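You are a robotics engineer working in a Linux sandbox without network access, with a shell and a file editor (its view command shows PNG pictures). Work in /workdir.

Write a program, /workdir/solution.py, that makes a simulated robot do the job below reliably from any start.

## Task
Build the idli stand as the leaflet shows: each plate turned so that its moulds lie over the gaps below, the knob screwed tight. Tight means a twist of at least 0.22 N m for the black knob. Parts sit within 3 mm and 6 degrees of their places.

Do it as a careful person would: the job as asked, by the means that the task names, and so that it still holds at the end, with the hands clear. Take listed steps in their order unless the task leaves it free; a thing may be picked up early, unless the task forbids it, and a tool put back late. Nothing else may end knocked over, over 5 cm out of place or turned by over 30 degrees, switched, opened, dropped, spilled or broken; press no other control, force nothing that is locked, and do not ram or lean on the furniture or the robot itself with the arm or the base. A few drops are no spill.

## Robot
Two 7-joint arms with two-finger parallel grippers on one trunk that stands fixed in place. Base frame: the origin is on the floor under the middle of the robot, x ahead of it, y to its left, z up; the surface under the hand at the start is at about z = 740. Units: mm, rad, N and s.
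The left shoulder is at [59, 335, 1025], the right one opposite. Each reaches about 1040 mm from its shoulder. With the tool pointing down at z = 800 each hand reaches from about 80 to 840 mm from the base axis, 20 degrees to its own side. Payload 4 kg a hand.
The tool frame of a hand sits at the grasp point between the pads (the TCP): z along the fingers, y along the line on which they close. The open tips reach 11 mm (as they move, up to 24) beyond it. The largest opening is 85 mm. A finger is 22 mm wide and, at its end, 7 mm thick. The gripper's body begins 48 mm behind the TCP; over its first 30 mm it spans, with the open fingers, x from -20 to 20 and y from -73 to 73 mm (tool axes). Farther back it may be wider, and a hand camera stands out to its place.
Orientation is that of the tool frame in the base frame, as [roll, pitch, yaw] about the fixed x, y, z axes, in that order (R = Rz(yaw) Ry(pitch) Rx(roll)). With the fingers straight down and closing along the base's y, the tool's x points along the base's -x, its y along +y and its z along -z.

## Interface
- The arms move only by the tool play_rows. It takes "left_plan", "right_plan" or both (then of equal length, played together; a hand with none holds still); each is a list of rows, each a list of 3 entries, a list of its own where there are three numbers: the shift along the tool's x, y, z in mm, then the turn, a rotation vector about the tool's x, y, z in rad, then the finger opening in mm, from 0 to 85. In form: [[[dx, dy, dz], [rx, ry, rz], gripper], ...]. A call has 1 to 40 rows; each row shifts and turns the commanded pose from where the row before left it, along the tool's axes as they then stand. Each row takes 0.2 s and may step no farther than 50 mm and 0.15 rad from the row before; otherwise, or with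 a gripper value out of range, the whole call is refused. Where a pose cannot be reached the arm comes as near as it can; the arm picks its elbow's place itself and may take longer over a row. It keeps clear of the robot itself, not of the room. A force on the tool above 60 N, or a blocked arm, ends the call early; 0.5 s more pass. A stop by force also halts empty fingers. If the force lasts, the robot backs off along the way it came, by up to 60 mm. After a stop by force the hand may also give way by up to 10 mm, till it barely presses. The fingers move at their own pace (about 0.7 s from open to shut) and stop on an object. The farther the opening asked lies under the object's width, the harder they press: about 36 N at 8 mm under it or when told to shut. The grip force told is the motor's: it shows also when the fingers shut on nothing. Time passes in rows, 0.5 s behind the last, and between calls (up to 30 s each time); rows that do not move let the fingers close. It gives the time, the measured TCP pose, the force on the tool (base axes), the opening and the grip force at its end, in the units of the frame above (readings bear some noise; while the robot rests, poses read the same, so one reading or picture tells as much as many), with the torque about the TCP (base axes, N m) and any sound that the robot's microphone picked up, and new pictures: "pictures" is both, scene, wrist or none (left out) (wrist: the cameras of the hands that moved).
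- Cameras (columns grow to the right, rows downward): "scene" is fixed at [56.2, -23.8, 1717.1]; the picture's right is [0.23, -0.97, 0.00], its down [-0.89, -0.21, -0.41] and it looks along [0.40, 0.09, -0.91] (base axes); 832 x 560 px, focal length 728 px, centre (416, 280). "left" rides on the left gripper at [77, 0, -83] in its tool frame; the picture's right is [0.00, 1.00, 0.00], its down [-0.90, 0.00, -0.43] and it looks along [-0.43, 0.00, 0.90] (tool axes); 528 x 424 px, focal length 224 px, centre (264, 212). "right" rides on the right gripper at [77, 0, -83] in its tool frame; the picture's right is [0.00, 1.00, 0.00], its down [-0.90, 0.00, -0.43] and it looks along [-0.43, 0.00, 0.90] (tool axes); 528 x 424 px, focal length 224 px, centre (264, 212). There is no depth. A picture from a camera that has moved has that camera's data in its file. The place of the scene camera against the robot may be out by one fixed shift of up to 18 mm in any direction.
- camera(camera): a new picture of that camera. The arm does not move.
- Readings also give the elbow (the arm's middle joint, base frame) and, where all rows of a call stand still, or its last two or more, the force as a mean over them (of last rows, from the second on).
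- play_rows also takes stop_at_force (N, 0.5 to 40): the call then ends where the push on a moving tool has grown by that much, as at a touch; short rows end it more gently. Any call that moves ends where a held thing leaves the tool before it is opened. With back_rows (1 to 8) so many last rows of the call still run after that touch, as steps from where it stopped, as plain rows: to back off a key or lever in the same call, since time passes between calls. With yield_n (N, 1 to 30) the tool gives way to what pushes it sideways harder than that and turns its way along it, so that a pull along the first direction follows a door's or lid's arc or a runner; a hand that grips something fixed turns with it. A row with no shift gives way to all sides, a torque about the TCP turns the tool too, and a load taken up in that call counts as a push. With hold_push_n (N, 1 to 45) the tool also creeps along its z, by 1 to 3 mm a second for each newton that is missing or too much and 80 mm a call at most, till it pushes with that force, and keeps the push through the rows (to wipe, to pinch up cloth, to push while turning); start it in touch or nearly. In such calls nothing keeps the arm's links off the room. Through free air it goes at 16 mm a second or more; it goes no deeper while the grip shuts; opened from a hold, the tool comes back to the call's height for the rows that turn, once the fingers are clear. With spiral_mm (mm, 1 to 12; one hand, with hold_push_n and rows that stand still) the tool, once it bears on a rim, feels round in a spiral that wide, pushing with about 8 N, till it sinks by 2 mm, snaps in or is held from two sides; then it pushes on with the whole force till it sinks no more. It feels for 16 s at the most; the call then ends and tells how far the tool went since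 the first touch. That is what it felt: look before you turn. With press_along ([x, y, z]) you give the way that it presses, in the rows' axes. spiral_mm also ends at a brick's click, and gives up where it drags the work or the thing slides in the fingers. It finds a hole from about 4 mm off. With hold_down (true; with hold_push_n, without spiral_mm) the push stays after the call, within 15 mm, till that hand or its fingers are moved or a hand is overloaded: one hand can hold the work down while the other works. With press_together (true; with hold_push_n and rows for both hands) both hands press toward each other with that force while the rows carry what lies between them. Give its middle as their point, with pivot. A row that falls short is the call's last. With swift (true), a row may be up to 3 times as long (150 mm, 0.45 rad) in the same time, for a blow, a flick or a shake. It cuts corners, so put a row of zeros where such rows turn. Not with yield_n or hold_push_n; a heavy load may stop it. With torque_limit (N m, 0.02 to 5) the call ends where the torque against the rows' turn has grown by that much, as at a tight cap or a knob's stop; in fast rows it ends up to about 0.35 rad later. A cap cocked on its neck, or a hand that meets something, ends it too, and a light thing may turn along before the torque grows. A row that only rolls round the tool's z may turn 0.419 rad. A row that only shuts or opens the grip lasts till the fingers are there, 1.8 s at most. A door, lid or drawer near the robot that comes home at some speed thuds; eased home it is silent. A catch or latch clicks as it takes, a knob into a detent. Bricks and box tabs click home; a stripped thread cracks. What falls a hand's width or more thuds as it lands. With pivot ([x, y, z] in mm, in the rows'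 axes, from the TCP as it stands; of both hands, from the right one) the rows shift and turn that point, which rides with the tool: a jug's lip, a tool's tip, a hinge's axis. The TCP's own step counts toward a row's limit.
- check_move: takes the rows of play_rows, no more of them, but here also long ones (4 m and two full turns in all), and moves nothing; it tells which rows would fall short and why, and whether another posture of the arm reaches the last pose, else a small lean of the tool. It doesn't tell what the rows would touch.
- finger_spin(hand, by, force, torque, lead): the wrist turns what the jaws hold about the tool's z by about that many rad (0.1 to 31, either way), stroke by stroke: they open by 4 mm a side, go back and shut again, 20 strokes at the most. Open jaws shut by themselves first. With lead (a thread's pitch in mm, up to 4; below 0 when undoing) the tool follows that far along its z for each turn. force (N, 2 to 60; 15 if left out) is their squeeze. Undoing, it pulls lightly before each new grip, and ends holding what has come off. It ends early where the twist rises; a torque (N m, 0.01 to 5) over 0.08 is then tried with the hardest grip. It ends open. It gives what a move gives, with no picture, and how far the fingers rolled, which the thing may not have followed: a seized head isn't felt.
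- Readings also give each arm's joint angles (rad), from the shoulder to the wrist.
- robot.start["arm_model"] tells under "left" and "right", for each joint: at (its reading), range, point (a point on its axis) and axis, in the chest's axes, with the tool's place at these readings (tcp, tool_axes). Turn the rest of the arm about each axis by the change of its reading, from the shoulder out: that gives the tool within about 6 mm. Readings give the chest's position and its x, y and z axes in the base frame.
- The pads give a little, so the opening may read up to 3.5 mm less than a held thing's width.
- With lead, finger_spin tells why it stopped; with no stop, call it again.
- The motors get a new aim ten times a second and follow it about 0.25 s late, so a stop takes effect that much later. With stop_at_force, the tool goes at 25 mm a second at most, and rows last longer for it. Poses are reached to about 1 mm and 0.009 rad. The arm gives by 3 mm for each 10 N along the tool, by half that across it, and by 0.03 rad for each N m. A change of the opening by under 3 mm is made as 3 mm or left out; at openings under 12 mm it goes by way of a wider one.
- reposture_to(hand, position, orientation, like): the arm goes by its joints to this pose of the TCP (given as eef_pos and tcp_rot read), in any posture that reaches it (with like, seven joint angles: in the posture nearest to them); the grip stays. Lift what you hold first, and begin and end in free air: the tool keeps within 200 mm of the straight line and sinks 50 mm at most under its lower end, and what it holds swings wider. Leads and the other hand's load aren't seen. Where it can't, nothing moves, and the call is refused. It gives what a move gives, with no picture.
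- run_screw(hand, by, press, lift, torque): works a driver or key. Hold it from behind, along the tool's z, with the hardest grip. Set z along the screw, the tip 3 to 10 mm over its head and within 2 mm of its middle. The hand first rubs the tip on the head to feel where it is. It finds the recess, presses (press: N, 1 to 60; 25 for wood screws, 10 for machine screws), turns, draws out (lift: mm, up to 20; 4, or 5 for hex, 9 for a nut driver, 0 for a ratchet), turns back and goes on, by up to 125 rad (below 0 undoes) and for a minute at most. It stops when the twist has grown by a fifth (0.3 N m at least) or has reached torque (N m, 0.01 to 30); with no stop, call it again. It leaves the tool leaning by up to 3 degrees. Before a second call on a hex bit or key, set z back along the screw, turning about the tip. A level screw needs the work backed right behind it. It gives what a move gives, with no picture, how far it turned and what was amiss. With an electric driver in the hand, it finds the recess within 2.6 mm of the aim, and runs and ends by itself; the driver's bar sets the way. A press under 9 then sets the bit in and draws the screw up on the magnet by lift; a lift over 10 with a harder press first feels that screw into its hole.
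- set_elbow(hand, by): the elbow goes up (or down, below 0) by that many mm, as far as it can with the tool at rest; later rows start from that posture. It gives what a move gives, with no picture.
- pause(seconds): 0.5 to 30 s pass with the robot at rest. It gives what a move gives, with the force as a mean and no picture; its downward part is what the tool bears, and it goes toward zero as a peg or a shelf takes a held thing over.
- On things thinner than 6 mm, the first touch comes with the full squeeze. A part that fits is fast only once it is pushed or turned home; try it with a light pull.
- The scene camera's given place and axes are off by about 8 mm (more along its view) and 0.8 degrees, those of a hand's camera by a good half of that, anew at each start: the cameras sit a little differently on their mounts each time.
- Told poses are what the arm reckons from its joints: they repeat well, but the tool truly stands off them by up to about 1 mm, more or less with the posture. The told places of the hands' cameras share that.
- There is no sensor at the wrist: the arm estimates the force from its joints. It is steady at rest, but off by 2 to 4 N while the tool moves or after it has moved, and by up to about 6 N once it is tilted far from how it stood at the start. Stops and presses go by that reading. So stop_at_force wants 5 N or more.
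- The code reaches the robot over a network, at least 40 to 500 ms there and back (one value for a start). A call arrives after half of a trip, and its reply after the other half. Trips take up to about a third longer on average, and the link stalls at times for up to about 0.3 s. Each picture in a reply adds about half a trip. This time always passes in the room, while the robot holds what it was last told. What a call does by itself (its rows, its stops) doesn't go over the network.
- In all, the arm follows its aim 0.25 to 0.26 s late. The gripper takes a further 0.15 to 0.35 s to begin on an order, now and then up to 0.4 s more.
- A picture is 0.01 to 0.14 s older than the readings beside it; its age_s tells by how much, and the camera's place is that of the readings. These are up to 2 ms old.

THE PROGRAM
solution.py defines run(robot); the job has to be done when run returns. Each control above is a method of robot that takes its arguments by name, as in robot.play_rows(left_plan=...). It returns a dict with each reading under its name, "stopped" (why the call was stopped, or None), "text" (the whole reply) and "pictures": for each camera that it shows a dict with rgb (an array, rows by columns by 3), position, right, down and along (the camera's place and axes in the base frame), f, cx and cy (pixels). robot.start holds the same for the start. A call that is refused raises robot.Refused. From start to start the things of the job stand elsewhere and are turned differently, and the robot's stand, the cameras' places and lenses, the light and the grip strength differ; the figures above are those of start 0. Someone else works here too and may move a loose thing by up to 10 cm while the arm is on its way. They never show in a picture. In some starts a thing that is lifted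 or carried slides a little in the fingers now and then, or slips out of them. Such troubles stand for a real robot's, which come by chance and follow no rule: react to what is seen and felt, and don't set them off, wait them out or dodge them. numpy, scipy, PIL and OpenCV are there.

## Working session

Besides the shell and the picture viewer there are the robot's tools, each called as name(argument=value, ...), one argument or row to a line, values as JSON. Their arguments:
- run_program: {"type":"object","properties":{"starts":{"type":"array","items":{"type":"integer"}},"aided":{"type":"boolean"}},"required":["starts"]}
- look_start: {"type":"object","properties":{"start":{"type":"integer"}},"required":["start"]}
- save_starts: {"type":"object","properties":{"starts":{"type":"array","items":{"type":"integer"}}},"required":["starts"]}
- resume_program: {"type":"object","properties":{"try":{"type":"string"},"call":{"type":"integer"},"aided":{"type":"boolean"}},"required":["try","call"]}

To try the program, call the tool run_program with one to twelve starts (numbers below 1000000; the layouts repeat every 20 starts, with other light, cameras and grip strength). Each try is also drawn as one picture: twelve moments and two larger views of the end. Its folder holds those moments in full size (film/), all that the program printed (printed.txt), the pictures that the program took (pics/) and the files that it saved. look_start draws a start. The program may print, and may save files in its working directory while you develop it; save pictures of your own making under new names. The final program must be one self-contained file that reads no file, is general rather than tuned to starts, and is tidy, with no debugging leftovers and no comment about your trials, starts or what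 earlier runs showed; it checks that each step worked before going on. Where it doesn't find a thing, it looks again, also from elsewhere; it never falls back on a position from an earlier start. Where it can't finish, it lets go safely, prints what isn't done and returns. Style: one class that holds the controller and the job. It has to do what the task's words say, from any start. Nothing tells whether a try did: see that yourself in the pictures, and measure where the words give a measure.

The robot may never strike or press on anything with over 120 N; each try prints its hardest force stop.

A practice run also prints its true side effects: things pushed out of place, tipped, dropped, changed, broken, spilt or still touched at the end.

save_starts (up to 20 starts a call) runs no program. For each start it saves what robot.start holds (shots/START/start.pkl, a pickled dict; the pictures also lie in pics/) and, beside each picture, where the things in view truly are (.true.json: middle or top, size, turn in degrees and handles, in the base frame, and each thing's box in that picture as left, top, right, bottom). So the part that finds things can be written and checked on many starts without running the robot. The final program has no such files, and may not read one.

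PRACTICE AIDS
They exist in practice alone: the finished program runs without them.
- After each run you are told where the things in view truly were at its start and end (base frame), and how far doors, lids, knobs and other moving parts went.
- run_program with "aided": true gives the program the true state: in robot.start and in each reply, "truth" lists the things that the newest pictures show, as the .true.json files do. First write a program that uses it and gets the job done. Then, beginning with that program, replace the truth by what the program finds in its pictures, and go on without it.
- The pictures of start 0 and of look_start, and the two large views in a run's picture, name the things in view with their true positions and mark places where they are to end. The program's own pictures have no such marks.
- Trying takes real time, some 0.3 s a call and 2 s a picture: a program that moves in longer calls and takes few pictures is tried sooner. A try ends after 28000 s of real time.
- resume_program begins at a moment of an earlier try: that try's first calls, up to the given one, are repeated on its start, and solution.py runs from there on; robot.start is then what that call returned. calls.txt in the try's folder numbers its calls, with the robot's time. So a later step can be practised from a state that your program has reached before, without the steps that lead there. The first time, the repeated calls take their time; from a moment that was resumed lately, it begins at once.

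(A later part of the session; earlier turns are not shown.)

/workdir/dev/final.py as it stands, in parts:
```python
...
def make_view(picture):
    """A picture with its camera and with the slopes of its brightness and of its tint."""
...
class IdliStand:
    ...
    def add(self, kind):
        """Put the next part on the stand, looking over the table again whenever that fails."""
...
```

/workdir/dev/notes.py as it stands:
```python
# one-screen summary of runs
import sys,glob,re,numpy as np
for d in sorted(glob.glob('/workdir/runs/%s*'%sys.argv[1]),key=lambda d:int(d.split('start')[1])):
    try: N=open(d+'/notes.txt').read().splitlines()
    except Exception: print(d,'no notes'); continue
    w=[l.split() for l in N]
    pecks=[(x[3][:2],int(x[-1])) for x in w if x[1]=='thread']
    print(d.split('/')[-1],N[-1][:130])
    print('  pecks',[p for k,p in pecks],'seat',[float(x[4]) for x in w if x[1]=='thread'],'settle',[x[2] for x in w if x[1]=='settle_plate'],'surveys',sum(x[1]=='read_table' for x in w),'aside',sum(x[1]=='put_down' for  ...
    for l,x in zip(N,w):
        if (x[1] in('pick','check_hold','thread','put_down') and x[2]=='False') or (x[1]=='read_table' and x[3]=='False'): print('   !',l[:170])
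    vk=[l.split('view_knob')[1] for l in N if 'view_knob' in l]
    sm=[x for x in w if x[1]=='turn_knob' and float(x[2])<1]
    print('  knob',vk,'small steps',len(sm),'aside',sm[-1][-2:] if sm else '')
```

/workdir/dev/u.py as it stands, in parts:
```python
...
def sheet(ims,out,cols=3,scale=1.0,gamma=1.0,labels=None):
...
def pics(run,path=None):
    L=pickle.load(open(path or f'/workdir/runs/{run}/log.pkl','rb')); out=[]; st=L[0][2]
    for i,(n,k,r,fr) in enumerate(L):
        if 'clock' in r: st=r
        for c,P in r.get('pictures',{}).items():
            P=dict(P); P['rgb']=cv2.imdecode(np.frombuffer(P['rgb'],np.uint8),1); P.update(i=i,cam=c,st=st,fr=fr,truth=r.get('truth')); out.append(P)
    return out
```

```bash
cd /workdir/dev; python notes.py 031 | cut -c1-220; echo; cat ../runs/031_start68/notes.txt | cut -c1-260 | tail -50
```

```text
031_start60 582 The idli stand is built and its knob is tight, at about 0.46 N m.
  pecks [0, 0, 0, 0, 0, 0, 0, 0, 0, 0] seat [-0.7, -0.8, -0.8, -0.6, -0.8, -0.2, -0.7, -0.9, -0.4, -0.9] settle ['0.0', '1.3', '1.0', '0.8'] surveys 3 aside 1
   ! 342 put_down False [386.0, 6.0, 741.0]
  knob [' 5.0 [511.0, -13.0] -9.0', ' -1.5 [512.0, -13.0] -13.0'] small steps 40 aside ['[-0.4,', '0.4]']
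031_start61 759 The idli stand is built and its knob is tight, at about 0.35 N m.
  pecks [0, 0, 0, 0, 0, 0, 0, 0, 0, 0] seat [-1.0, -1.1, -0.4, -0.4, -0.6, -0.6, 0.0, -0.4, 0.2, -0.8] settle ['0.0', '0.9', '0.8', '1.1'] surveys 3 aside 2
   ! 206 pick False sleeve left [621.0, 28.0] 0.61 [0.82, 0.61] 0.6 17.4 
  knob [' 4.5 [415.0, -2.0] 15.0', ' -1.0 [415.0, -6.0] 133.0'] small steps 140 aside ['[0.5,', '1.5]']
031_start62 596 The idli stand is built and its knob is tight, at about 0.47 N m.
  pecks [0, 0, 0, 0, 0, 0, 0, 0, 0, 0] seat [-0.7, -1.0, -1.4, -1.6, -1.1, -0.3, -0.6, -1.2, -0.5, -1.0] settle ['0.0', '1.1', '1.3', '1.1'] surveys 3 aside 1
   ! 359 pick False washer left [456.0, 68.0] 0.0 [1.86, 0.0] 1.8 7.8 
  knob [' 5.0 [505.0, -46.0] 16.0', ' -0.5 [507.0, -48.0] 6.0'] small steps 41 aside ['[-1.4,', '0.4]']
031_start63 595 The idli stand is built and its knob is tight, at about 0.46 N m.
  pecks [4, 0, 0, 0, 0, 0, 0, 0, 0, 1] seat [-1.6, 0.0, 0.0, -0.2, -0.9, -1.2, -0.5, -0.7, -0.1, 1.3] settle ['0.0', '1.1', '0.9', '1.2'] surveys 2 aside 1
  knob [' 6.0 [473.0, 94.0] -10.0', ' -0.5 [476.0, 94.0] -16.0'] small steps 37 aside ['[-1.5,', '0.1]']
031_start64 675 The idli stand is built and its knob is tight, at about 0.46 N m.
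  pecks [0, 0, 0, 0, 0, 0, 0, 0, 0, 0] seat [-1.0, -0.5, -1.4, -1.4, -1.3, -1.2, -0.3, -0.1, -0.9, -0.4] settle ['0.0', '0.8', '1.0', '1.4'] surveys 5 aside 3
   ! 144 pick False plate right [542.0, -185.0] 0.61 [-1.13, 0.61] -0.6 30.0 
   ! 179 put_down False [316.0, 228.0, 741.0]
   ! 392 put_down False [321.0, 228.0, 741.0]
  knob [' 5.0 [440.0, 17.0] 36.0', ' -1.5 [436.0, 19.0] 58.0'] small steps 54 aside ['[1.1,', '1.2]']
031_start65 561 The idli stand is built and its knob is tight, at about 0.48 N m.
  pecks [0, 0, 0, 0, 0, 0, 0, 0, 0, 0] seat [-1.5, -0.3, -1.3, -1.1, -1.1, -1.1, -1.1, -0.1, -0.9, -1.2] settle ['0.0', '1.1', '1.1', '1.1'] surveys 2 aside 0
  knob [' 5.5 [558.0, 26.0] -9.0', ' 0.5 [559.0, 26.0] -13.0'] small steps 40 aside ['[-0.1,', '0.2]']
031_start66 682 The idli stand is built and its knob is tight, at about 0.36 N m.
  pecks [0, 0, 0, 0, 0, 0, 0, 0, 0, 0] seat [-0.6, -1.1, -1.1, -1.0, -1.7, -1.3, 0.5, -0.1, -1.3, -1.1] settle ['0.0', '1.1', '1.1', '0.8'] surveys 2 aside 0
  knob [' 5.0 [533.0, 107.0] 15.0', ' -1.0 [533.0, 108.0] -102.0'] small steps 140 aside ['[0.7,', '0.6]']
031_start67 797 The idli stand is built and its knob is tight, at about 0.42 N m.
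  pecks [2, 0, 1, 0, 0, 0, 0, 0, 0, 0] seat [-1.2, -1.2, -1.7, -0.7, -0.9, -0.7, -0.9, -0.3, -0.3, -0.1] settle ['0.0', '0.9', '1.1', '1.0'] surveys 4 aside 3
   ! 293 check_hold False plate [0.0, -0.2, -4.8] [-0.0, 0.004]
   ! 331 check_hold False plate [-0.1, 0.1, -7.1] [-0.003, 0.0]
  knob [' 6.5 [453.0, 14.0] 60.0', ' -0.0 [452.0, 12.0] 112.0'] small steps 140 aside ['[-1.1,', '0.1]']
031_start68 544 Not finished: the next plate is nowhere to be seen.  Still to do: plate, washer, knob, tighten the knob.
  pecks [0, 0, 0, 0, 0, 0, 0] seat [-0.7, -0.5, -1.1, -0.2, -0.6, -1.2, -1.6] settle ['0.0', '0.7', '1.2'] surveys 10 aside 4
   ! 160 put_down False [635.0, -258.0, 741.0]
   ! 179 read_table False False [584.0, 16.0] {'plate': [[438.0, 208.0], [406.0, -255.0], [648.0, 226.0]], 'knob': [[466.0, -44.0]], 'washer': [[400.0, 44.0]], 'sleeve': [[440
   ! 232 pick False plate left [438.0, 208.0] 0.61 [1.46, 0.61] 0.6 30.0 
   ! 247 read_table False False [582.0, 17.0] {'plate': [[487.0, 280.0], [663.0, 258.0], [407.0, -255.0]], 'knob': [[467.0, -45.0]], 'washer': [[399.0, 44.0]], 'sleeve': [[440
   ! 267 read_table True False [584.0, 16.0] {'plate': [[408.0, -255.0], [487.0, 280.0], [666.0, 259.0]], 'knob': [[467.0, -45.0]], 'washer': [[399.0, 44.0]], 'sleeve': [[440.
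   ! 413 check_hold False plate [-0.2, 0.1, -6.3] [0.004, -0.005]
   ! 432 read_table False False [584.0, 16.0] {'plate': [[663.0, 257.0]], 'knob': [[467.0, -45.0]], 'washer': [[400.0, 44.0]], 'sleeve': [[397.0, -59.0]]}
   ! 452 read_table True False [584.0, 16.0] {'plate': [[663.0, 257.0]], 'knob': [[467.0, -45.0]], 'washer': [[400.0, 44.0]], 'sleeve': [[397.0, -59.0]]}
   ! 524 read_table False False [584.0, 16.0] {'plate': [], 'knob': [[467.0, -45.0]], 'washer': [[399.0, 44.0]], 'sleeve': []}
   ! 544 read_table True False [584.0, 16.0] {'plate': [], 'knob': [[464.0, -44.0]], 'washer': [[399.0, 44.0]], 'sleeve': []}
  knob [] small steps 0 aside 
031_start69 573 The idli stand is built and its knob is tight, at about 0.50 N m.
  pecks [0, 0, 2, 0, 0, 0, 0, 0, 0, 0] seat [-0.7, -0.3, -0.7, -0.6, -0.5, -0.4, -1.9, -0.5, -0.3, 0.2] settle ['0.0', '1.4', '0.9', '1.1'] surveys 2 aside 0
  knob [' 5.0 [474.0, 29.0] -53.0', ' -1.0 [477.0, 30.0] -61.0'] small steps 36 aside ['[-1.4,', '-0.3]']
031_start70 725 The idli stand is built and its knob is tight, at about 0.47 N m.
  pecks [1, 0, 6, 0, 3, 0, 0, 0, 0, 0] seat [-1.5, 5.8, -1.4, 0.1, -2.0, -0.1, 0.2, 0.1, 0.4, -0.5] settle ['0.0', '1.2', '1.0', '0.9'] surveys 4 aside 3
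   ! 280 check_hold False plate [-0.9, -0.0, -6.0] [-0.003, 0.012]
   ! 336 pick False sleeve right [266.0, 74.0] 0.5 [-0.04, 0.5] -0.0 22.4 
  knob [' 5.5 [453.0, 97.0] -41.0', ' -0.5 [456.0, 97.0] -52.0'] small steps 45 aside ['[-1.5,', '0.1]']
031_start71 297 Not finished: no hand can get at the sleeve.  Still to do: sleeve, plate, washer, knob, tighten the knob.
  pecks [0, 0, 1, 0, 0, 0] seat [-0.8, -0.8, -0.9, -0.4, -0.5, -0.5] settle ['0.0', '1.0', '0.9'] surveys 3 aside 0
   ! 96 pick False sleeve right [468.0, 128.0] 0.61 [-0.56, 0.61] -0.6 18.5 
  knob [] small steps 0 aside 

108 check_hold True sleeve [0.0, 0.0, 0.0] [-0.0, -0.0]
111 check_hold True sleeve [0.0, 0.0, 0.0] [-0.001, 0.004]
116 thread True sleeve -0.7 pecks 0
132 pick True washer right [614.0, -83.0] 0.0 [-0.56, 0.0] -0.6 13.6 [613.805, -82.367, 740.746, -0.587, 0.0, 0.0]
138 put_down True [400.0, 45.0, 741.0]
154 pick True plate right [634.0, -258.0] 0.61 [-1.57, 0.61] -0.6 30.0 [634.686, -257.996, 741.013, -0.393, -0.003, -0.002]
157 check_hold True plate [-0.1, 0.1, -0.1] [-0.0, -0.003]
160 put_down False [635.0, -258.0, 741.0]
179 read_table False False [584.0, 16.0] {'plate': [[438.0, 208.0], [406.0, -255.0], [648.0, 226.0]], 'knob': [[466.0, -44.0]], 'washer': [[400.0, 44.0]], 'sleeve': [[440.0, -103.0], [398.0, -59.0], [399.0, -20.0]]}
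199 read_table True True [582.0, 15.0] {'plate': [[438.0, 208.0], [408.0, -255.0], [648.0, 226.0], [646.0, 73.0, 745.0, 0.07]], 'knob': [[466.0, -45.0]], 'washer': [[400.0, 44.0]], 'sleeve': [[440.0, -103.0], [398.0, -59.0], [399.0, -20.0]]}
216 pick True plate left [646.0, 73.0] 0.0 [1.43, -0.06] 1.2 13.7 [646.345, 74.017, 744.282, 0.227, -0.07, 0.031]
223 put_down True [280.0, -105.0, 741.0]
232 pick False plate left [438.0, 208.0] 0.61 [1.46, 0.61] 0.6 30.0 
247 read_table False False [582.0, 17.0] {'plate': [[487.0, 280.0], [663.0, 258.0], [407.0, -255.0]], 'knob': [[467.0, -45.0]], 'washer': [[399.0, 44.0]], 'sleeve': [[440.0, -102.0], [398.0, -59.0], [399.0, -20.0]]}
267 read_table True False [584.0, 16.0] {'plate': [[408.0, -255.0], [487.0, 280.0], [666.0, 259.0]], 'knob': [[467.0, -45.0]], 'washer': [[399.0, 44.0]], 'sleeve': [[440.0, -102.0], [398.0, -59.0], [399.0, -20.0]]}
284 pick True plate left [487.0, 280.0] 0.61 [1.56, 0.61] 0.6 30.0 [486.863, 280.468, 740.468, 0.383, 0.001, -0.001]
287 check_hold True plate [0.3, -0.3, 0.4] [-0.002, -0.001]
290 check_hold True plate [0.3, -0.6, -0.2] [-0.001, -0.005]
296 thread True plate -0.5 pecks 0
300 settle_plate 0.0
314 pick True sleeve left [440.0, -102.0] 0.61 [0.56, 0.61] 0.6 14.8 [439.343, -104.482, 739.96, 0.227, 0.0, 0.0]
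317 check_hold True sleeve [0.0, 0.0, 0.0] [-0.001, 0.001]
320 check_hold True sleeve [0.0, 0.0, 0.0] [-0.003, 0.005]
326 thread True sleeve -1.1 pecks 0
348 pick True plate right [408.0, -255.0] 0.5 [-1.86, 0.5] -0.16 30.0 [408.279, -256.325, 741.181, 0.098, -0.003, -0.0]
351 check_hold True plate [-0.1, 0.2, 0.1] [-0.002, -0.002]
354 check_hold True plate [0.2, 0.1, -4.8] [0.008, 0.017]
360 thread True plate -0.2 pecks 0
364 settle_plate 0.7
379 pick True sleeve right [399.0, -20.0] 0.5 [-1.34, 0.5] -0.6 16.2 [400.145, -19.956, 740.666, 0.631, 0.0, 0.0]
382 check_hold True sleeve [0.0, 0.0, 0.0] [0.0, -0.0]
385 check_hold True sleeve [0.0, 0.0, 0.0] [0.002, 0.005]
390 thread True sleeve -0.6 pecks 0
410 pick True plate left [666.0, 259.0] 0.0 [2.87, 0.0] 2.2 30.0 [663.011, 257.539, 740.456, 0.127, 0.003, -0.001]
413 check_hold False plate [-0.2, 0.1, -6.3] [0.004, -0.005]
418 put_down True [663.0, 258.0, 741.0]
432 read_table False False [584.0, 16.0] {'plate': [[663.0, 257.0]], 'knob': [[467.0, -45.0]], 'washer': [[400.0, 44.0]], 'sleeve': [[397.0, -59.0]]}
452 read_table True False [584.0, 16.0] {'plate': [[663.0, 257.0]], 'knob': [[467.0, -45.0]], 'washer': [[400.0, 44.0]], 'sleeve': [[397.0, -59.0]]}
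468 pick True plate left [663.0, 257.0] 0.0 [2.87, 0.0] 2.21 30.0 [663.172, 257.341, 740.293, 0.123, 0.004, -0.002]
471 check_hold True plate [0.2, 0.4, 0.3] [0.003, -0.006]
474 check_hold True plate [-0.0, -0.6, -0.3] [-0.006, -0.004]
479 thread True plate -1.2 pecks 0
483 settle_plate 1.2
497 pick True sleeve left [397.0, -59.0] 0.0 [0.56, 0.0] 0.6 30.0 [397.311, -60.254, 739.663, 1.232, 0.0, 0.0]
500 check_hold True sleeve [0.0, 0.0, 0.0] [-0.0, -0.0]
503 check_hold True sleeve [0.0, 0.0, 0.0] [-0.004, 0.003]
508 thread True sleeve -1.6 pecks 0
524 read_table False False [584.0, 16.0] {'plate': [], 'knob': [[467.0, -45.0]], 'washer': [[399.0, 44.0]], 'sleeve': []}
544 read_table True False [584.0, 16.0] {'plate': [], 'knob': [[464.0, -44.0]], 'washer': [[399.0, 44.0]], 'sleeve': []}
544 Not finished: the next plate is nowhere to be seen.  Still to do: plate, washer, knob, tighten the knob.
```

```bash
cd /workdir/dev; cat ../runs/031_start71/notes.txt | cut -c1-260; cat lg.py; cat u.py
```

```text
32 read_table False True [655.0, -8.0] {'plate': [[446.0, -240.0], [413.0, 270.0], [654.0, -226.0], [640.0, 182.0]], 'knob': [[506.0, -12.0]], 'washer': [[496.0, 72.0]], 'sleeve': [[469.0, 125.0], [316.0, -61.0], [397.0, -39.0], [407.0, -88.0]]}
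53 calibrate right 741.3 [-0.24935, -0.22356, 2.55391, -0.00761, 0.00025, 0.00568]
75 calibrate left 741.1 [3.94946, 0.66486, -1.77489, 0.00224, -0.00301, 0.00087]
90 read_table False True [659.0, -8.0] {'plate': [[448.0, -239.0], [412.0, 273.0], [645.0, 184.0], [656.0, -226.0]], 'knob': [[508.0, -11.0]], 'washer': [[495.0, 74.0]], 'sleeve': [[468.0, 128.0], [400.0, -39.0], [319.0, -61.0], [410.0, -87.0]]}
96 pick False sleeve right [468.0, 128.0] 0.61 [-0.56, 0.61] -0.6 18.5 
111 read_table False True [659.0, -8.0] {'plate': [[448.0, -239.0], [412.0, 273.0], [645.0, 184.0], [656.0, -226.0]], 'knob': [[508.0, -11.0]], 'washer': [[495.0, 74.0]], 'sleeve': [[319.0, -61.0], [400.0, -39.0], [414.0, 153.0], [409.0, -88.0]]}
125 pick True sleeve left [414.0, 153.0] 0.61 [1.6, 0.61] 0.6 27.5 [415.3, 154.404, 740.505, -0.933, 0.0, 0.0]
128 check_hold True sleeve [0.0, 0.0, 0.0] [-0.0, 0.002]
131 check_hold True sleeve [0.0, 0.0, 0.0] [0.002, -0.004]
136 thread True sleeve -0.8 pecks 0
154 pick True plate left [645.0, 184.0] 0.61 [0.84, 0.61] 0.6 30.0 [645.825, 184.983, 740.858, 0.453, -0.001, -0.003]
157 check_hold True plate [-0.1, 0.4, 0.2] [0.004, -0.007]
160 check_hold True plate [0.1, 0.1, -0.3] [0.002, -0.003]
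165 thread True plate -0.8 pecks 0
169 settle_plate 0.0
184 pick True sleeve left [409.0, -88.0] 0.61 [0.82, 0.61] 0.6 9.7 [411.065, -86.645, 740.306, -0.595, 0.0, 0.0]
187 check_hold True sleeve [0.0, 0.0, 0.0] [0.0, -0.0]
190 check_hold True sleeve [0.0, -0.0, 0.0] [-0.003, 0.0]
196 check_hold True sleeve [0.0, -0.0, 0.0] [-0.003, 0.0]
200 thread True sleeve -0.9 pecks 1
219 pick True plate left [448.0, -239.0] 0.5 [-0.13, 0.5] -0.17 30.0 [448.705, -239.488, 740.936, -0.517, -0.001, -0.002]
222 check_hold True plate [0.2, 0.3, -0.1] [0.0, -0.002]
225 check_hold True plate [-0.2, 0.3, 0.0] [-0.001, 0.004]
231 thread True plate -0.4 pecks 0
235 settle_plate 1.0
248 pick True sleeve left [400.0, -39.0] 0.5 [1.08, 0.5] 0.0 24.5 [402.115, -38.636, 740.231, -0.613, 0.0, 0.0]
251 check_hold True sleeve [0.0, 0.0, 0.0] [-0.001, 0.0]
254 check_hold True sleeve [0.0, 0.0, 0.0] [0.002, -0.001]
260 thread True sleeve -0.5 pecks 0
279 pick True plate left [412.0, 273.0] 0.35 [1.43, 0.35] -0.15 30.0 [413.564, 273.456, 740.851, 0.254, -0.001, -0.001]
282 check_hold True plate [-0.2, 0.1, -0.4] [-0.002, -0.002]
285 check_hold True plate [1.0, 1.0, 0.3] [0.003, 0.0]
291 thread True plate -0.5 pecks 0
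295 settle_plate 0.9
297 Not finished: no hand can get at the sleeve.  Still to do: sleeve, plate, washer, knob, tighten the knob.
import sys; from u import *
np.set_printoptions(suppress=True,linewidth=220,precision=1)
def dump(run,a,b,names=None):
    last="right"
    L=load(run)
    for i in range(a,min(b,len(L))):
        n,k,r,fr=L[i]
        if n=='camera':
            T=r.get('truth') or []
            T=T if isinstance(T,list) else T.get('things',[])
            print(i,'cam','/'.join(fr[1:]),[(t['name'][:9],t['centre'],t.get('yaw'),t.get('tilt')) for t in T if names and any(x in t['name'] for x in names)]); continue
        h='left' if 'left_plan' in k or k.get('hand')=='left' else 'right' if 'right_plan' in k or k.get('hand')=='right' else last
        last=h; o={x:v for x,v in k.items() if x in('stop_at_force','torque_limit')}
        print(i,round(r['clock']),n[:5],h[0],'/'.join(fr[-3:]),len(k.get(h+'_plan',[])),np.array(r[h+'_eef_pos']),np.array(r[h+'_ft_force']),'T%.2f'%r[h+'_ft_torque'][2],r[h+'_finger_gap'],r[h+'_grasp_force'],(r['stopped'] or '')[:50])
if __name__=='__main__': 
    last='right'; dump(sys.argv[1],int(sys.argv[2]),int(sys.argv[3]),sys.argv[4:])
import pickle,numpy as np,cv2
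from PIL import Image,ImageDraw
def load(run): return pickle.load(open(f'/workdir/runs/{run}/log.pkl','rb'))
def sheet(ims,out,cols=3,scale=1.0,gamma=1.0,labels=None):
    o=[]
    for k,i in enumerate(ims):
        if gamma!=1: i=(255*(i/255.)**gamma).astype(np.uint8)
        i=Image.fromarray(np.ascontiguousarray(i)); i=i.resize((int(i.width*scale),int(i.height*scale)),Image.BICUBIC).convert('RGB')
        if labels: ImageDraw.Draw(i).text((3,3),str(labels[k]),fill=(255,255,0))
        o.append(i)
    w=max(i.width for i in o);h=max(i.height for i in o); rows=(len(o)+cols-1)//cols
    im=Image.new('RGB',(w*cols,h*rows))
    for k,i in enumerate(o): im.paste(i,((k%cols)*w,(k//cols)*h))
    im.save(out)
def ray(P,u,v):
    d=P['along']+P['right']*(u-P['cx'])/P['f']+P['down']*(v-P['cy'])/P['f']; return d
def hit(P,u,v,ax,val):
    d=ray(P,u,v); return P['position']+d*(val-P['position'][ax])/d[ax]
def proj(P,X):
    X=np.asarray(X,float)-P['position']; z=X@P['along']
    return np.stack([P['cx']+P['f']*(X@P['right'])/z,P['cy']+P['f']*(X@P['down'])/z],-1)
from scipy.spatial.transform import Rotation as Rot
from scipy import ndimage as ni
from scipy.optimize import least_squares
def cal(P,e):
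    A=np.c_[P['right'],P['down'],P['along']]; B=A@Rot.from_rotvec(e[3:6]).as_matrix()
    Q=dict(P); Q['position']=P['position']+A@e[:3]; Q['right'],Q['down'],Q['along']=B.T
    return Q
def circ(c,r,n=72,a=None):
    if a is None: a=np.arange(n)*2*np.pi/n
    return np.c_[c[0]+r*np.cos(a),c[1]+r*np.sin(a),np.full(len(a),c[2])]
def overlay(P,curves,center,w,s,gamma=0.6):
    x,y=np.round(proj(P,center)).astype(int)
    im=cv2.copyMakeBorder(P['rgb'],300,300,300,300,0)[y-w+300:y+w+300,x-w+300:x+w+300]
    im=(255*(im/255.)**gamma).astype(np.uint8)
    im=cv2.resize(im,None,fx=s,fy=s,interpolation=cv2.INTER_CUBIC)
    for C in curves:
        for p in (proj(P,C)-[x-w,y-w])*s-.5:
            cv2.circle(im,tuple(int(round(v)) for v in p),1,(255,255,0),-1)
    return im
def pics(run,path=None):
    L=pickle.load(open(path or f'/workdir/runs/{run}/log.pkl','rb')); out=[]; st=L[0][2]
    for i,(n,k,r,fr) in enumerate(L):
        if 'clock' in r: st=r
        for c,P in r.get('pictures',{}).items():
            P=dict(P); P['rgb']=cv2.imdecode(np.frombuffer(P['rgb'],np.uint8),1); P.update(i=i,cam=c,st=st,fr=fr,truth=r.get('truth')); out.append(P)
    return out
```

```bash
cd /workdir/dev; python lg.py 031_start68 150 232 plate | cut -c1-330; cat > w1.py <<'E'
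from u import *
import sys
P=[p for p in pics(sys.argv[1]) if int(sys.argv[2])<=p['i']<=int(sys.argv[3])]
sheet([p['rgb'] for p in P],'o.png',cols=4,scale=0.75,gamma=0.8,labels=[str(p['i'])+p['cam'] for p in P])
E
python w1.py 031_start68 160 232
```

```text
150 250 pause r put_on/pick/look 0 [ 633.9 -248.9  781.7] [0.2 1.9 3.6] T-0.15 38.3 0.0 
151 cam add/put_on/pick/look [('idli plat', [438.0, 208.0, 752.0], 106.0, 0), ('idli plat', [407.0, -256.0, 752.0], 6.0, 0), ('idli plat', [646.0, 223.0, 752.0], 83.0, 0), ('idli plat', [634.0, -259.0, 752.0], -22.0, 0)]
152 252 play_ r put_on/pick/grip 1 [ 633.9 -248.9  781.7] [0.4 2.1 3.7] T-0.23 20.3 37.7 
153 253 pause r put_on/pick/look 0 [ 633.9 -248.9  781.7] [0.5 1.9 3.8] T-0.21 20.3 37.9 
154 cam add/put_on/pick/look [('idli plat', [438.0, 208.0, 752.0], 106.0, 0), ('idli plat', [407.0, -256.0, 752.0], 6.0, 0), ('idli plat', [646.0, 223.0, 752.0], 83.0, 0), ('idli plat', [634.0, -259.0, 752.0], -22.0, 0)]
155 256 play_ r rise/shift_by/move 8 [ 633.8 -248.3  972.7] [ 0.8  1.1 -0.9] T-0.35 20.3 37.7 
156 257 pause r put_on/line_up/look 0 [ 633.9 -248.2  973.1] [ 0.7  1.4 -0.8] T-0.36 20.3 38.1 
157 cam add/put_on/line_up/look [('idli plat', [438.0, 208.0, 752.0], 106.0, 0), ('idli plat', [407.0, -256.0, 752.0], 6.0, 0), ('idli plat', [646.0, 223.0, 752.0], 83.0, 0), ('idli plat', [634.0, -258.0, 944.0], -22.0, 0)]
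158 260 play_ r line_up/travel/move 9 [576.6  21.2 964.5] [0.4 1.1 1.7] T-0.16 0.0 27.8 stopped in row 9 (right hand): the held thing left
159 262 play_ r put_down/let_go/grip 1 [576.7  20.9 965. ] [0.3 1.1 1.5] T-0.16 38.0 0.0 
160 262 play_ r rise/shift_by/move 1 [576.3  21.2 973.4] [0.6 1.7 0.7] T-0.26 38.0 0.0 
161 264 play_ r fell_onto_rod/travel/move 2 [576.5  20.8 973.6] [0.8 1.6 0.5] T-0.26 38.0 0.2 
162 271 play_ r put_on/fell_onto_rod/move 29 [578.2  19.9 804.3] [0.2 1.3 2.6] T-0.15 38.0 0.0 
163 272 play_ r put_on/fell_onto_rod/grip 1 [578.   19.6 804.4] [0.  0.9 3. ] T-0.23 8.1 37.8 
164 274 play_ r put_on/fell_onto_rod/grip 1 [578.   20.4 804.3] [-0.2  2.2  1.3] T-0.30 38.3 0.1 
165 276 play_ r rise/shift_by/move 7 [577.7  19.9 973.1] [0.9 2.1 1.1] T-0.31 38.3 0.1 
166 279 play_ r views_from/travel/move 9 [ 371.  -170.2 1050.6] [-0.1  2.   0.3] T-0.09 85.3 0.0 
167 280 pause r overview/views_from/look 0 [ 370.9 -170.3 1050.6] [-0.1  1.9  0.2] T-0.09 85.3 0.0 
168 cam add/survey/overview/views_from/look [('idli plat', [438.0, 208.0, 752.0], 106.0, 0), ('idli plat', [407.0, -256.0, 752.0], 6.0, 0), ('idli plat', [648.0, 226.0, 754.0], 84.0, 2), ('idli plat', [647.0, 74.0, 756.0], 101.0, 4)]
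169 283 play_ r views_from/travel/move 6 [ 560.4 -171.2 1051.4] [-1.3  2.   0.4] T-0.07 85.3 0.2 
170 284 pause r overview/views_from/look 0 [ 560.5 -171.2 1051.3] [-1.3  2.1  0.4] T-0.06 85.3 0.0 
171 cam add/survey/overview/views_from/look [('idli plat', [438.0, 208.0, 752.0], 106.0, 0), ('idli plat', [407.0, -256.0, 752.0], 6.0, 0), ('idli plat', [648.0, 226.0, 754.0], 84.0, 2), ('idli plat', [647.0, 74.0, 756.0], 101.0, 4)]
172 288 play_ r use/park/move 10 [ 361.5 -480.4 1079.9] [-0.7  3.4  0.1] T-0.05 85.3 0.2 
173 290 repos r views_from/use/park 0 [ 360.1 -479.6 1080. ] [-0.8  2.6 -0.1] T-0.02 85.3 0.0 
174 293 play_ l views_from/travel/move 11 [ 369.4  169.9 1051.4] [2.4 0.1 0.5] T0.10 85.3 0.1 
175 294 pause l overview/views_from/look 0 [ 369.5  170.3 1051.4] [ 2.4 -0.1  0.6] T0.07 85.3 0.0 
176 cam add/survey/overview/views_from/look [('idli plat', [438.0, 208.0, 752.0], 106.0, 0), ('idli plat', [407.0, -256.0, 752.0], 6.0, 0), ('idli plat', [648.0, 226.0, 754.0], 84.0, 2), ('idli plat', [647.0, 74.0, 756.0], 101.0, 4)]
177 296 play_ l views_from/travel/move 6 [ 559.9  170.3 1050.1] [ 0.9 -2.   0. ] T0.11 85.3 0.1 
178 297 pause l overview/views_from/look 0 [ 559.9  170.5 1050.5] [ 1.  -1.6 -0.3] T0.10 85.3 0.2 
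179 cam add/survey/overview/views_from/look [('idli plat', [438.0, 208.0, 752.0], 106.0, 0), ('idli plat', [407.0, -256.0, 752.0], 6.0, 0), ('idli plat', [648.0, 226.0, 754.0], 84.0, 2), ('idli plat', [647.0, 74.0, 756.0], 101.0, 4)]
180 304 play_ l views_from/travel/move 6 [ 469.6  320.7 1051. ] [ 1.5 -0.4 -0.2] T0.09 85.3 0.0 
181 305 pause l overview/views_from/look 0 [ 470.   320.5 1050.6] [ 1.5 -0.4 -0.3] T0.06 85.3 0.2 
182 cam add/survey/overview/views_from/look [('idli plat', [438.0, 208.0, 752.0], 106.0, 0), ('idli plat', [407.0, -256.0, 752.0], 6.0, 0), ('idli plat', [648.0, 226.0, 754.0], 84.0, 2), ('idli plat', [647.0, 74.0, 756.0], 101.0, 4)]
183 308 play_ l views_from/travel/move 9 [ 320.2   60.6 1050.5] [ 2.8 -1.8  1.9] T0.08 85.3 0.0 
184 309 pause l overview/views_from/look 0 [ 320.1   60.5 1050.5] [ 2.8 -1.8  2. ] T0.07 85.3 0.1 
185 cam add/survey/overview/views_from/look [('idli plat', [438.0, 208.0, 752.0], 106.0, 0), ('idli plat', [407.0, -256.0, 752.0], 6.0, 0), ('idli plat', [648.0, 226.0, 754.0], 84.0, 2), ('idli plat', [647.0, 74.0, 756.0], 101.0, 4)]
186 312 play_ l views_from/travel/move 9 [ 600.1   60.6 1050.2] [ 1.3 -1.  -0.1] T0.06 85.3 0.1 
187 313 pause l overview/views_from/look 0 [ 599.8   60.7 1050.6] [ 1.5 -0.9  0. ] T0.05 85.3 0.1 
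188 cam add/survey/overview/views_from/look [('idli plat', [438.0, 208.0, 752.0], 106.0, 0), ('idli plat', [407.0, -256.0, 752.0], 6.0, 0), ('idli plat', [648.0, 226.0, 754.0], 84.0, 2), ('idli plat', [647.0, 74.0, 756.0], 101.0, 4)]
189 318 play_ l use/park/move 13 [ 360.7  480.  1080.1] [ 1.5 -2.   0.2] T-0.03 85.3 0.2 
190 319 repos l views_from/use/park 0 [ 360.6  480.  1080. ] [ 1.4 -2.1  0.4] T-0.02 85.3 0.0 
191 321 play_ r views_from/travel/move 6 [ 471.  -320.6 1050.8] [-1.   1.3  1. ] T0.00 85.3 0.1 
192 322 pause r overview/views_from/look 0 [ 470.7 -321.  1051. ] [-0.9  1.3  1.2] T-0.01 85.3 0.0 
193 cam add/survey/overview/views_from/look [('idli plat', [438.0, 208.0, 752.0], 106.0, 0), ('idli plat', [407.0, -256.0, 752.0], 6.0, 0), ('idli plat', [648.0, 226.0, 754.0], 84.0, 2), ('idli plat', [647.0, 74.0, 756.0], 101.0, 4)]
194 325 play_ r views_from/travel/move 9 [ 321.2  -60.3 1051. ] [1.6 2.2 0.1] T0.00 85.3 0.1 
195 326 pause r overview/views_from/look 0 [ 321.4  -60.6 1051.2] [1.5 2.1 0.1] T0.00 85.3 0.1 
196 cam add/survey/overview/views_from/look [('idli plat', [438.0, 208.0, 752.0], 106.0, 0), ('idli plat', [407.0, -256.0, 752.0], 6.0, 0), ('idli plat', [648.0, 226.0, 754.0], 84.0, 2), ('idli plat', [647.0, 74.0, 756.0], 101.0, 4)]
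197 329 play_ r views_from/travel/move 9 [ 601.9  -62.3 1050.1] [-1.1  1.4  1. ] T-0.09 85.3 0.0 
198 330 pause r overview/views_from/look 0 [ 601.7  -62.2 1050.4] [-1.1  1.5  1. ] T-0.12 85.3 0.1 
199 cam add/survey/overview/views_from/look [('idli plat', [438.0, 208.0, 752.0], 106.0, 0), ('idli plat', [407.0, -256.0, 752.0], 6.0, 0), ('idli plat', [648.0, 226.0, 754.0], 84.0, 2), ('idli plat', [647.0, 74.0, 756.0], 101.0, 4)]
200 364 play_ r use/park/move 13 [ 359.8 -480.7 1080.6] [0.3 2.6 1.2] T0.18 85.3 0.0 
201 365 repos r pick/use/park 0 [ 360.2 -480.3 1080.5] [0.3 2.7 1.3] T0.17 85.3 0.0 
202 369 play_ l pick/travel/move 16 [645.4  75.1 893.7] [ 1.6 -0.2  1. ] T0.04 38.0 0.1 
203 370 pause l move_aside/pick/look 0 [645.1  74.9 893.8] [1.7 0.3 0.7] T0.05 38.0 0.1 
204 cam add/tidy/move_aside/pick/look [('idli plat', [438.0, 208.0, 752.0], 106.0, 0), ('idli plat', [407.0, -256.0, 752.0], 6.0, 0), ('idli plat', [648.0, 226.0, 754.0], 84.0, 2), ('idli plat', [647.0, 74.0, 756.0], 101.0, 4)]
205 373 play_ l move_aside/pick/move 4 [646.4  74.7 803.9] [ 1.4 -1.2  0.8] T0.09 38.0 0.1 
206 374 pause l move_aside/pick/look 0 [645.7  74.6 803.5] [ 1.  -0.9 -0.3] T0.10 38.0 0.0 
207 cam add/tidy/move_aside/pick/look [('idli plat', [438.0, 208.0, 752.0], 106.0, 0), ('idli plat', [407.0, -256.0, 752.0], 6.0, 0), ('idli plat', [648.0, 226.0, 754.0], 84.0, 2), ('idli plat', [647.0, 74.0, 756.0], 101.0, 4)]
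208 376 play_ l move_aside/pick/move 4 [645.4  75.  786. ] [1.4 0.6 1.2] T0.25 38.0 0.1 
209 377 play_ l bring/shift_by/move 3 [647.8  75.3 782.1] [ 0.3 -0.6  0.5] T0.29 38.0 0.1 
210 378 play_ l bring/shift_by/move 1 [647.5  76.5 782.1] [-0.1  0.3  1.4] T0.22 38.0 0.0 
211 379 play_ l bring/shift_by/move 1 [646.7  75.7 782.3] [1.8 1.5 0.3] T0.13 38.0 0.0 
212 380 pause l move_aside/pick/look 0 [646.5  75.3 781.8] [1.4 1.1 0.1] T0.09 38.0 0.0 
213 cam add/tidy/move_aside/pick/look [('idli plat', [438.0, 208.0, 752.0], 106.0, 0), ('idli plat', [407.0, -256.0, 752.0], 6.0, 0), ('idli plat', [648.0, 226.0, 754.0], 84.0, 2), ('idli plat', [647.0, 74.0, 756.0], 101.0, 4)]
214 382 play_ l move_aside/pick/grip 1 [646.9  75.5 783.1] [1.8 2.2 2.2] T-0.01 20.3 37.9 
215 383 pause l move_aside/pick/look 0 [646.9  75.5 783.1] [1.8 2.2 2.3] T-0.03 20.3 37.9 
216 cam add/tidy/move_aside/pick/look [('idli plat', [438.0, 208.0, 752.0], 106.0, 0), ('idli plat', [407.0, -256.0, 752.0], 6.0, 0), ('idli plat', [646.0, 227.0, 754.0], 83.0, 2), ('idli plat', [647.0, 75.0, 756.0], 103.0, 4)]
217 386 play_ l lift/shift_by/move 6 [683.8 109.7 810.8] [ 1.9 -0.1 -1.5] T-0.02 20.3 38.2 
218 388 play_ l rise/shift_by/move 7 [682.9 109.7 970.9] [ 0.7  0.4 -2.2] T-0.14 20.3 37.6 
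219 392 play_ l put_down/travel/move 16 [ 278.9 -105.5  819.4] [ 1.3 -1.1 -0.6] T-0.07 20.3 37.8 
220 394 play_ l lower/shift_by/move 7 [ 279.8 -105.6  789. ] [ 1.8 -1.1 -0.8] T0.04 20.3 38.1 
221 397 play_ l lower/shift_by/move 18 [ 279.4 -106.3  779. ] [2.1 0.3 0.9] T0.08 20.3 37.6 stopped in row 14 (left hand): the force on the to
222 399 play_ l put_down/let_go/grip 1 [ 279.2 -105.4  779. ] [ 1.9 -0.3 -0.4] T0.01 37.7 0.0 
223 401 play_ l rise/shift_by/move 8 [ 280.6 -105.   973.6] [ 2.6  0.7 -1.7] T-0.06 38.0 0.0 
224 405 play_ l put_on/travel/move 9 [576.3  11.4 972.6] [-0.7 -0.5 -1. ] T-0.05 38.0 0.0 
225 406 pause l add/put_on/look 0 [575.9  10.9 972.5] [-1.  -0.1 -1.1] T-0.06 38.0 0.0 
226 cam add/put_on/look [('idli plat', [438.0, 208.0, 752.0], 106.0, 0), ('idli plat', [407.0, -256.0, 752.0], 6.0, 0), ('idli plat', [663.0, 258.0, 752.0], 97.0, 0), ('idli plat', [292.0, -115.0, 12.0], 72.0, 180)]
227 409 play_ l pick/travel/move 10 [438.  199.2 891. ] [2.2 0.4 0.4] T0.39 38.0 0.0 
228 410 pause l put_on/pick/look 0 [438.1 199.2 891.5] [ 1.7  0.4 -0.1] T0.38 38.0 0.1 
229 cam add/put_on/pick/look [('idli plat', [438.0, 208.0, 752.0], 106.0, 0), ('idli plat', [407.0, -256.0, 752.0], 6.0, 0), ('idli plat', [663.0, 258.0, 752.0], 97.0, 0), ('idli plat', [292.0, -115.0, 12.0], 72.0, 180)]
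230 412 play_ l put_on/pick/move 4 [437.1 199.4 801.7] [-0.1  0.7  0.1] T0.04 38.0 0.1 
231 413 pause l put_on/pick/look 0 [437.1 199.5 801.9] [-0.1  0.8  0.2] T0.05 38.0 0.1 
```

View /workdir/dev/o.png

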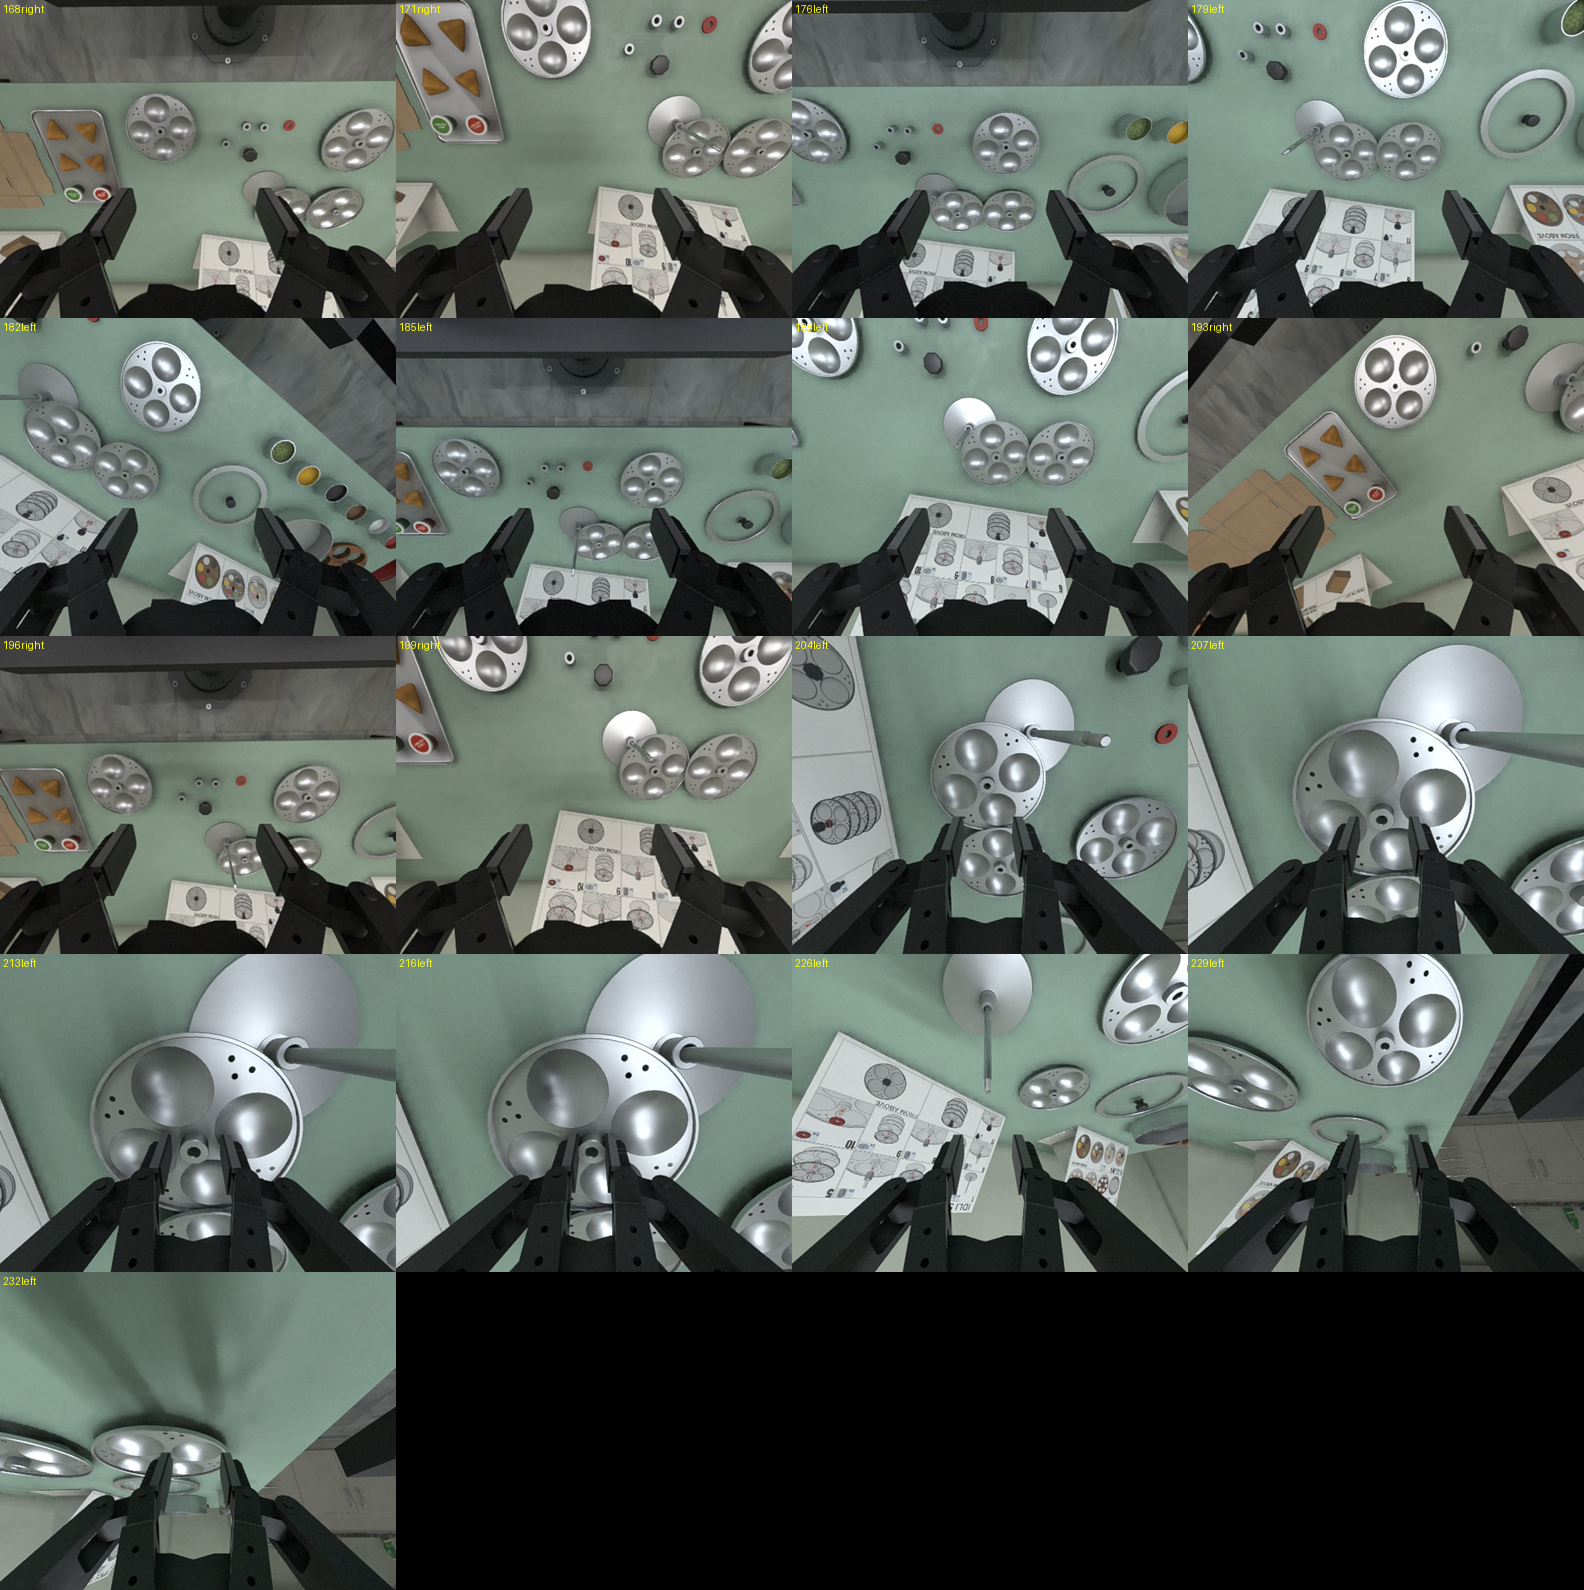

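```bash
cd /workdir/dev; cat > w2.py <<'E'
from u import *
import sys,glob
import final as F
np.set_printoptions(suppress=True,linewidth=220,precision=2)
for run in sys.argv[1:]:
  P=[p for p in pics(run) if 'overview' in p['fr'] or 'look_near' in p['fr']]
  seen=set()
  for p in P:
    key=(p['cam'],tuple(np.round(p['position']/40)))
    if key in seen: continue
    seen.add(key)
    v=F.make_view(p)
    logs = np.log(cv2.GaussianBlur(v.rgb, (0, 0), 0.6) + 8)
    g = (logs @ np.float32([-0.7, 1.0, -0.3]))[:F.FINGER_ROW]
    print(run,p['i'],p['cam'],p['position'].round(),np.percentile(g,[20,35,50,65,75,85,90,95,98,99.5]))
E
python w2.py 031_start68 031_start71 031_start64 031_start70
```

```text
031_start68 7 left [ 293.  169. 1132.] [0.05 0.05 0.08 0.17 0.18 0.18 0.19 0.19 0.2  0.23]
031_start68 10 left [ 482.  168. 1133.] [0.06 0.16 0.17 0.18 0.18 0.18 0.19 0.19 0.2  0.24]
031_start68 15 right [ 293. -169. 1133.] [0.01 0.02 0.03 0.1  0.14 0.15 0.15 0.16 0.16 0.16]
031_start68 18 right [ 483. -170. 1134.] [-0.    0.03  0.13  0.14  0.15  0.15  0.16  0.16  0.16  0.17]
031_start68 182 left [ 406.  276. 1134.] [0.04 0.06 0.13 0.17 0.18 0.18 0.19 0.19 0.19 0.22]
031_start68 185 left [ 243.   60. 1134.] [0.04 0.05 0.05 0.07 0.17 0.18 0.18 0.19 0.19 0.21]
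031_start68 188 left [ 522.   60. 1133.] [0.05 0.16 0.17 0.18 0.18 0.18 0.19 0.19 0.19 0.2 ]
031_start68 193 right [ 408. -277. 1134.] [0.01 0.02 0.03 0.14 0.14 0.15 0.15 0.16 0.16 0.17]
031_start68 196 right [ 245.  -60. 1134.] [0.   0.01 0.02 0.04 0.14 0.15 0.15 0.15 0.16 0.16]
031_start68 199 right [ 525.  -62. 1134.] [0.01 0.12 0.14 0.15 0.15 0.15 0.16 0.16 0.16 0.17]
031_start68 253 right [ 244.  -60. 1134.] [0.   0.01 0.02 0.04 0.14 0.15 0.15 0.16 0.16 0.16]
031_start68 264 left [ 242.   60. 1136.] [0.03 0.05 0.05 0.08 0.17 0.18 0.18 0.19 0.19 0.21]
031_start68 441 right [ 523.  -60. 1135.] [0.06 0.13 0.14 0.15 0.15 0.15 0.16 0.16 0.16 0.17]
031_start71 7 left [ 294.  171. 1134.] [0.06 0.07 0.1  0.19 0.2  0.2  0.2  0.21 0.21 0.23]
031_start71 10 left [ 484.  171. 1134.] [0.08 0.18 0.19 0.2  0.2  0.2  0.2  0.21 0.21 0.25]
031_start71 15 right [ 294. -169. 1135.] [0.06 0.07 0.08 0.18 0.19 0.2  0.2  0.21 0.22 0.22]
031_start71 18 right [ 484. -169. 1134.] [0.06 0.1  0.19 0.2  0.2  0.21 0.21 0.21 0.22 0.23]
031_start64 7 left [ 293.  170. 1134.] [0.08 0.12 0.19 0.2  0.2  0.21 0.21 0.21 0.22 0.27]
031_start64 10 left [ 482.  170. 1134.] [0.06 0.17 0.19 0.2  0.2  0.21 0.21 0.21 0.22 0.22]
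031_start64 15 right [ 294. -170. 1135.] [0.07 0.08 0.17 0.2  0.2  0.21 0.21 0.22 0.22 0.23]
031_start64 18 right [ 484. -170. 1134.] [0.06 0.09 0.19 0.2  0.21 0.21 0.21 0.22 0.22 0.23]
031_start70 7 left [ 291.  169. 1134.] [0.04 0.09 0.16 0.17 0.17 0.18 0.18 0.18 0.19 0.19]
031_start70 10 left [ 481.  168. 1133.] [0.03 0.14 0.16 0.17 0.17 0.18 0.18 0.18 0.19 0.19]
031_start70 15 right [ 295. -169. 1133.] [0.02 0.04 0.1  0.15 0.16 0.16 0.17 0.17 0.18 0.18]
031_start70 18 right [ 485. -170. 1133.] [0.01 0.03 0.15 0.16 0.17 0.17 0.18 0.18 0.18 0.19]
```

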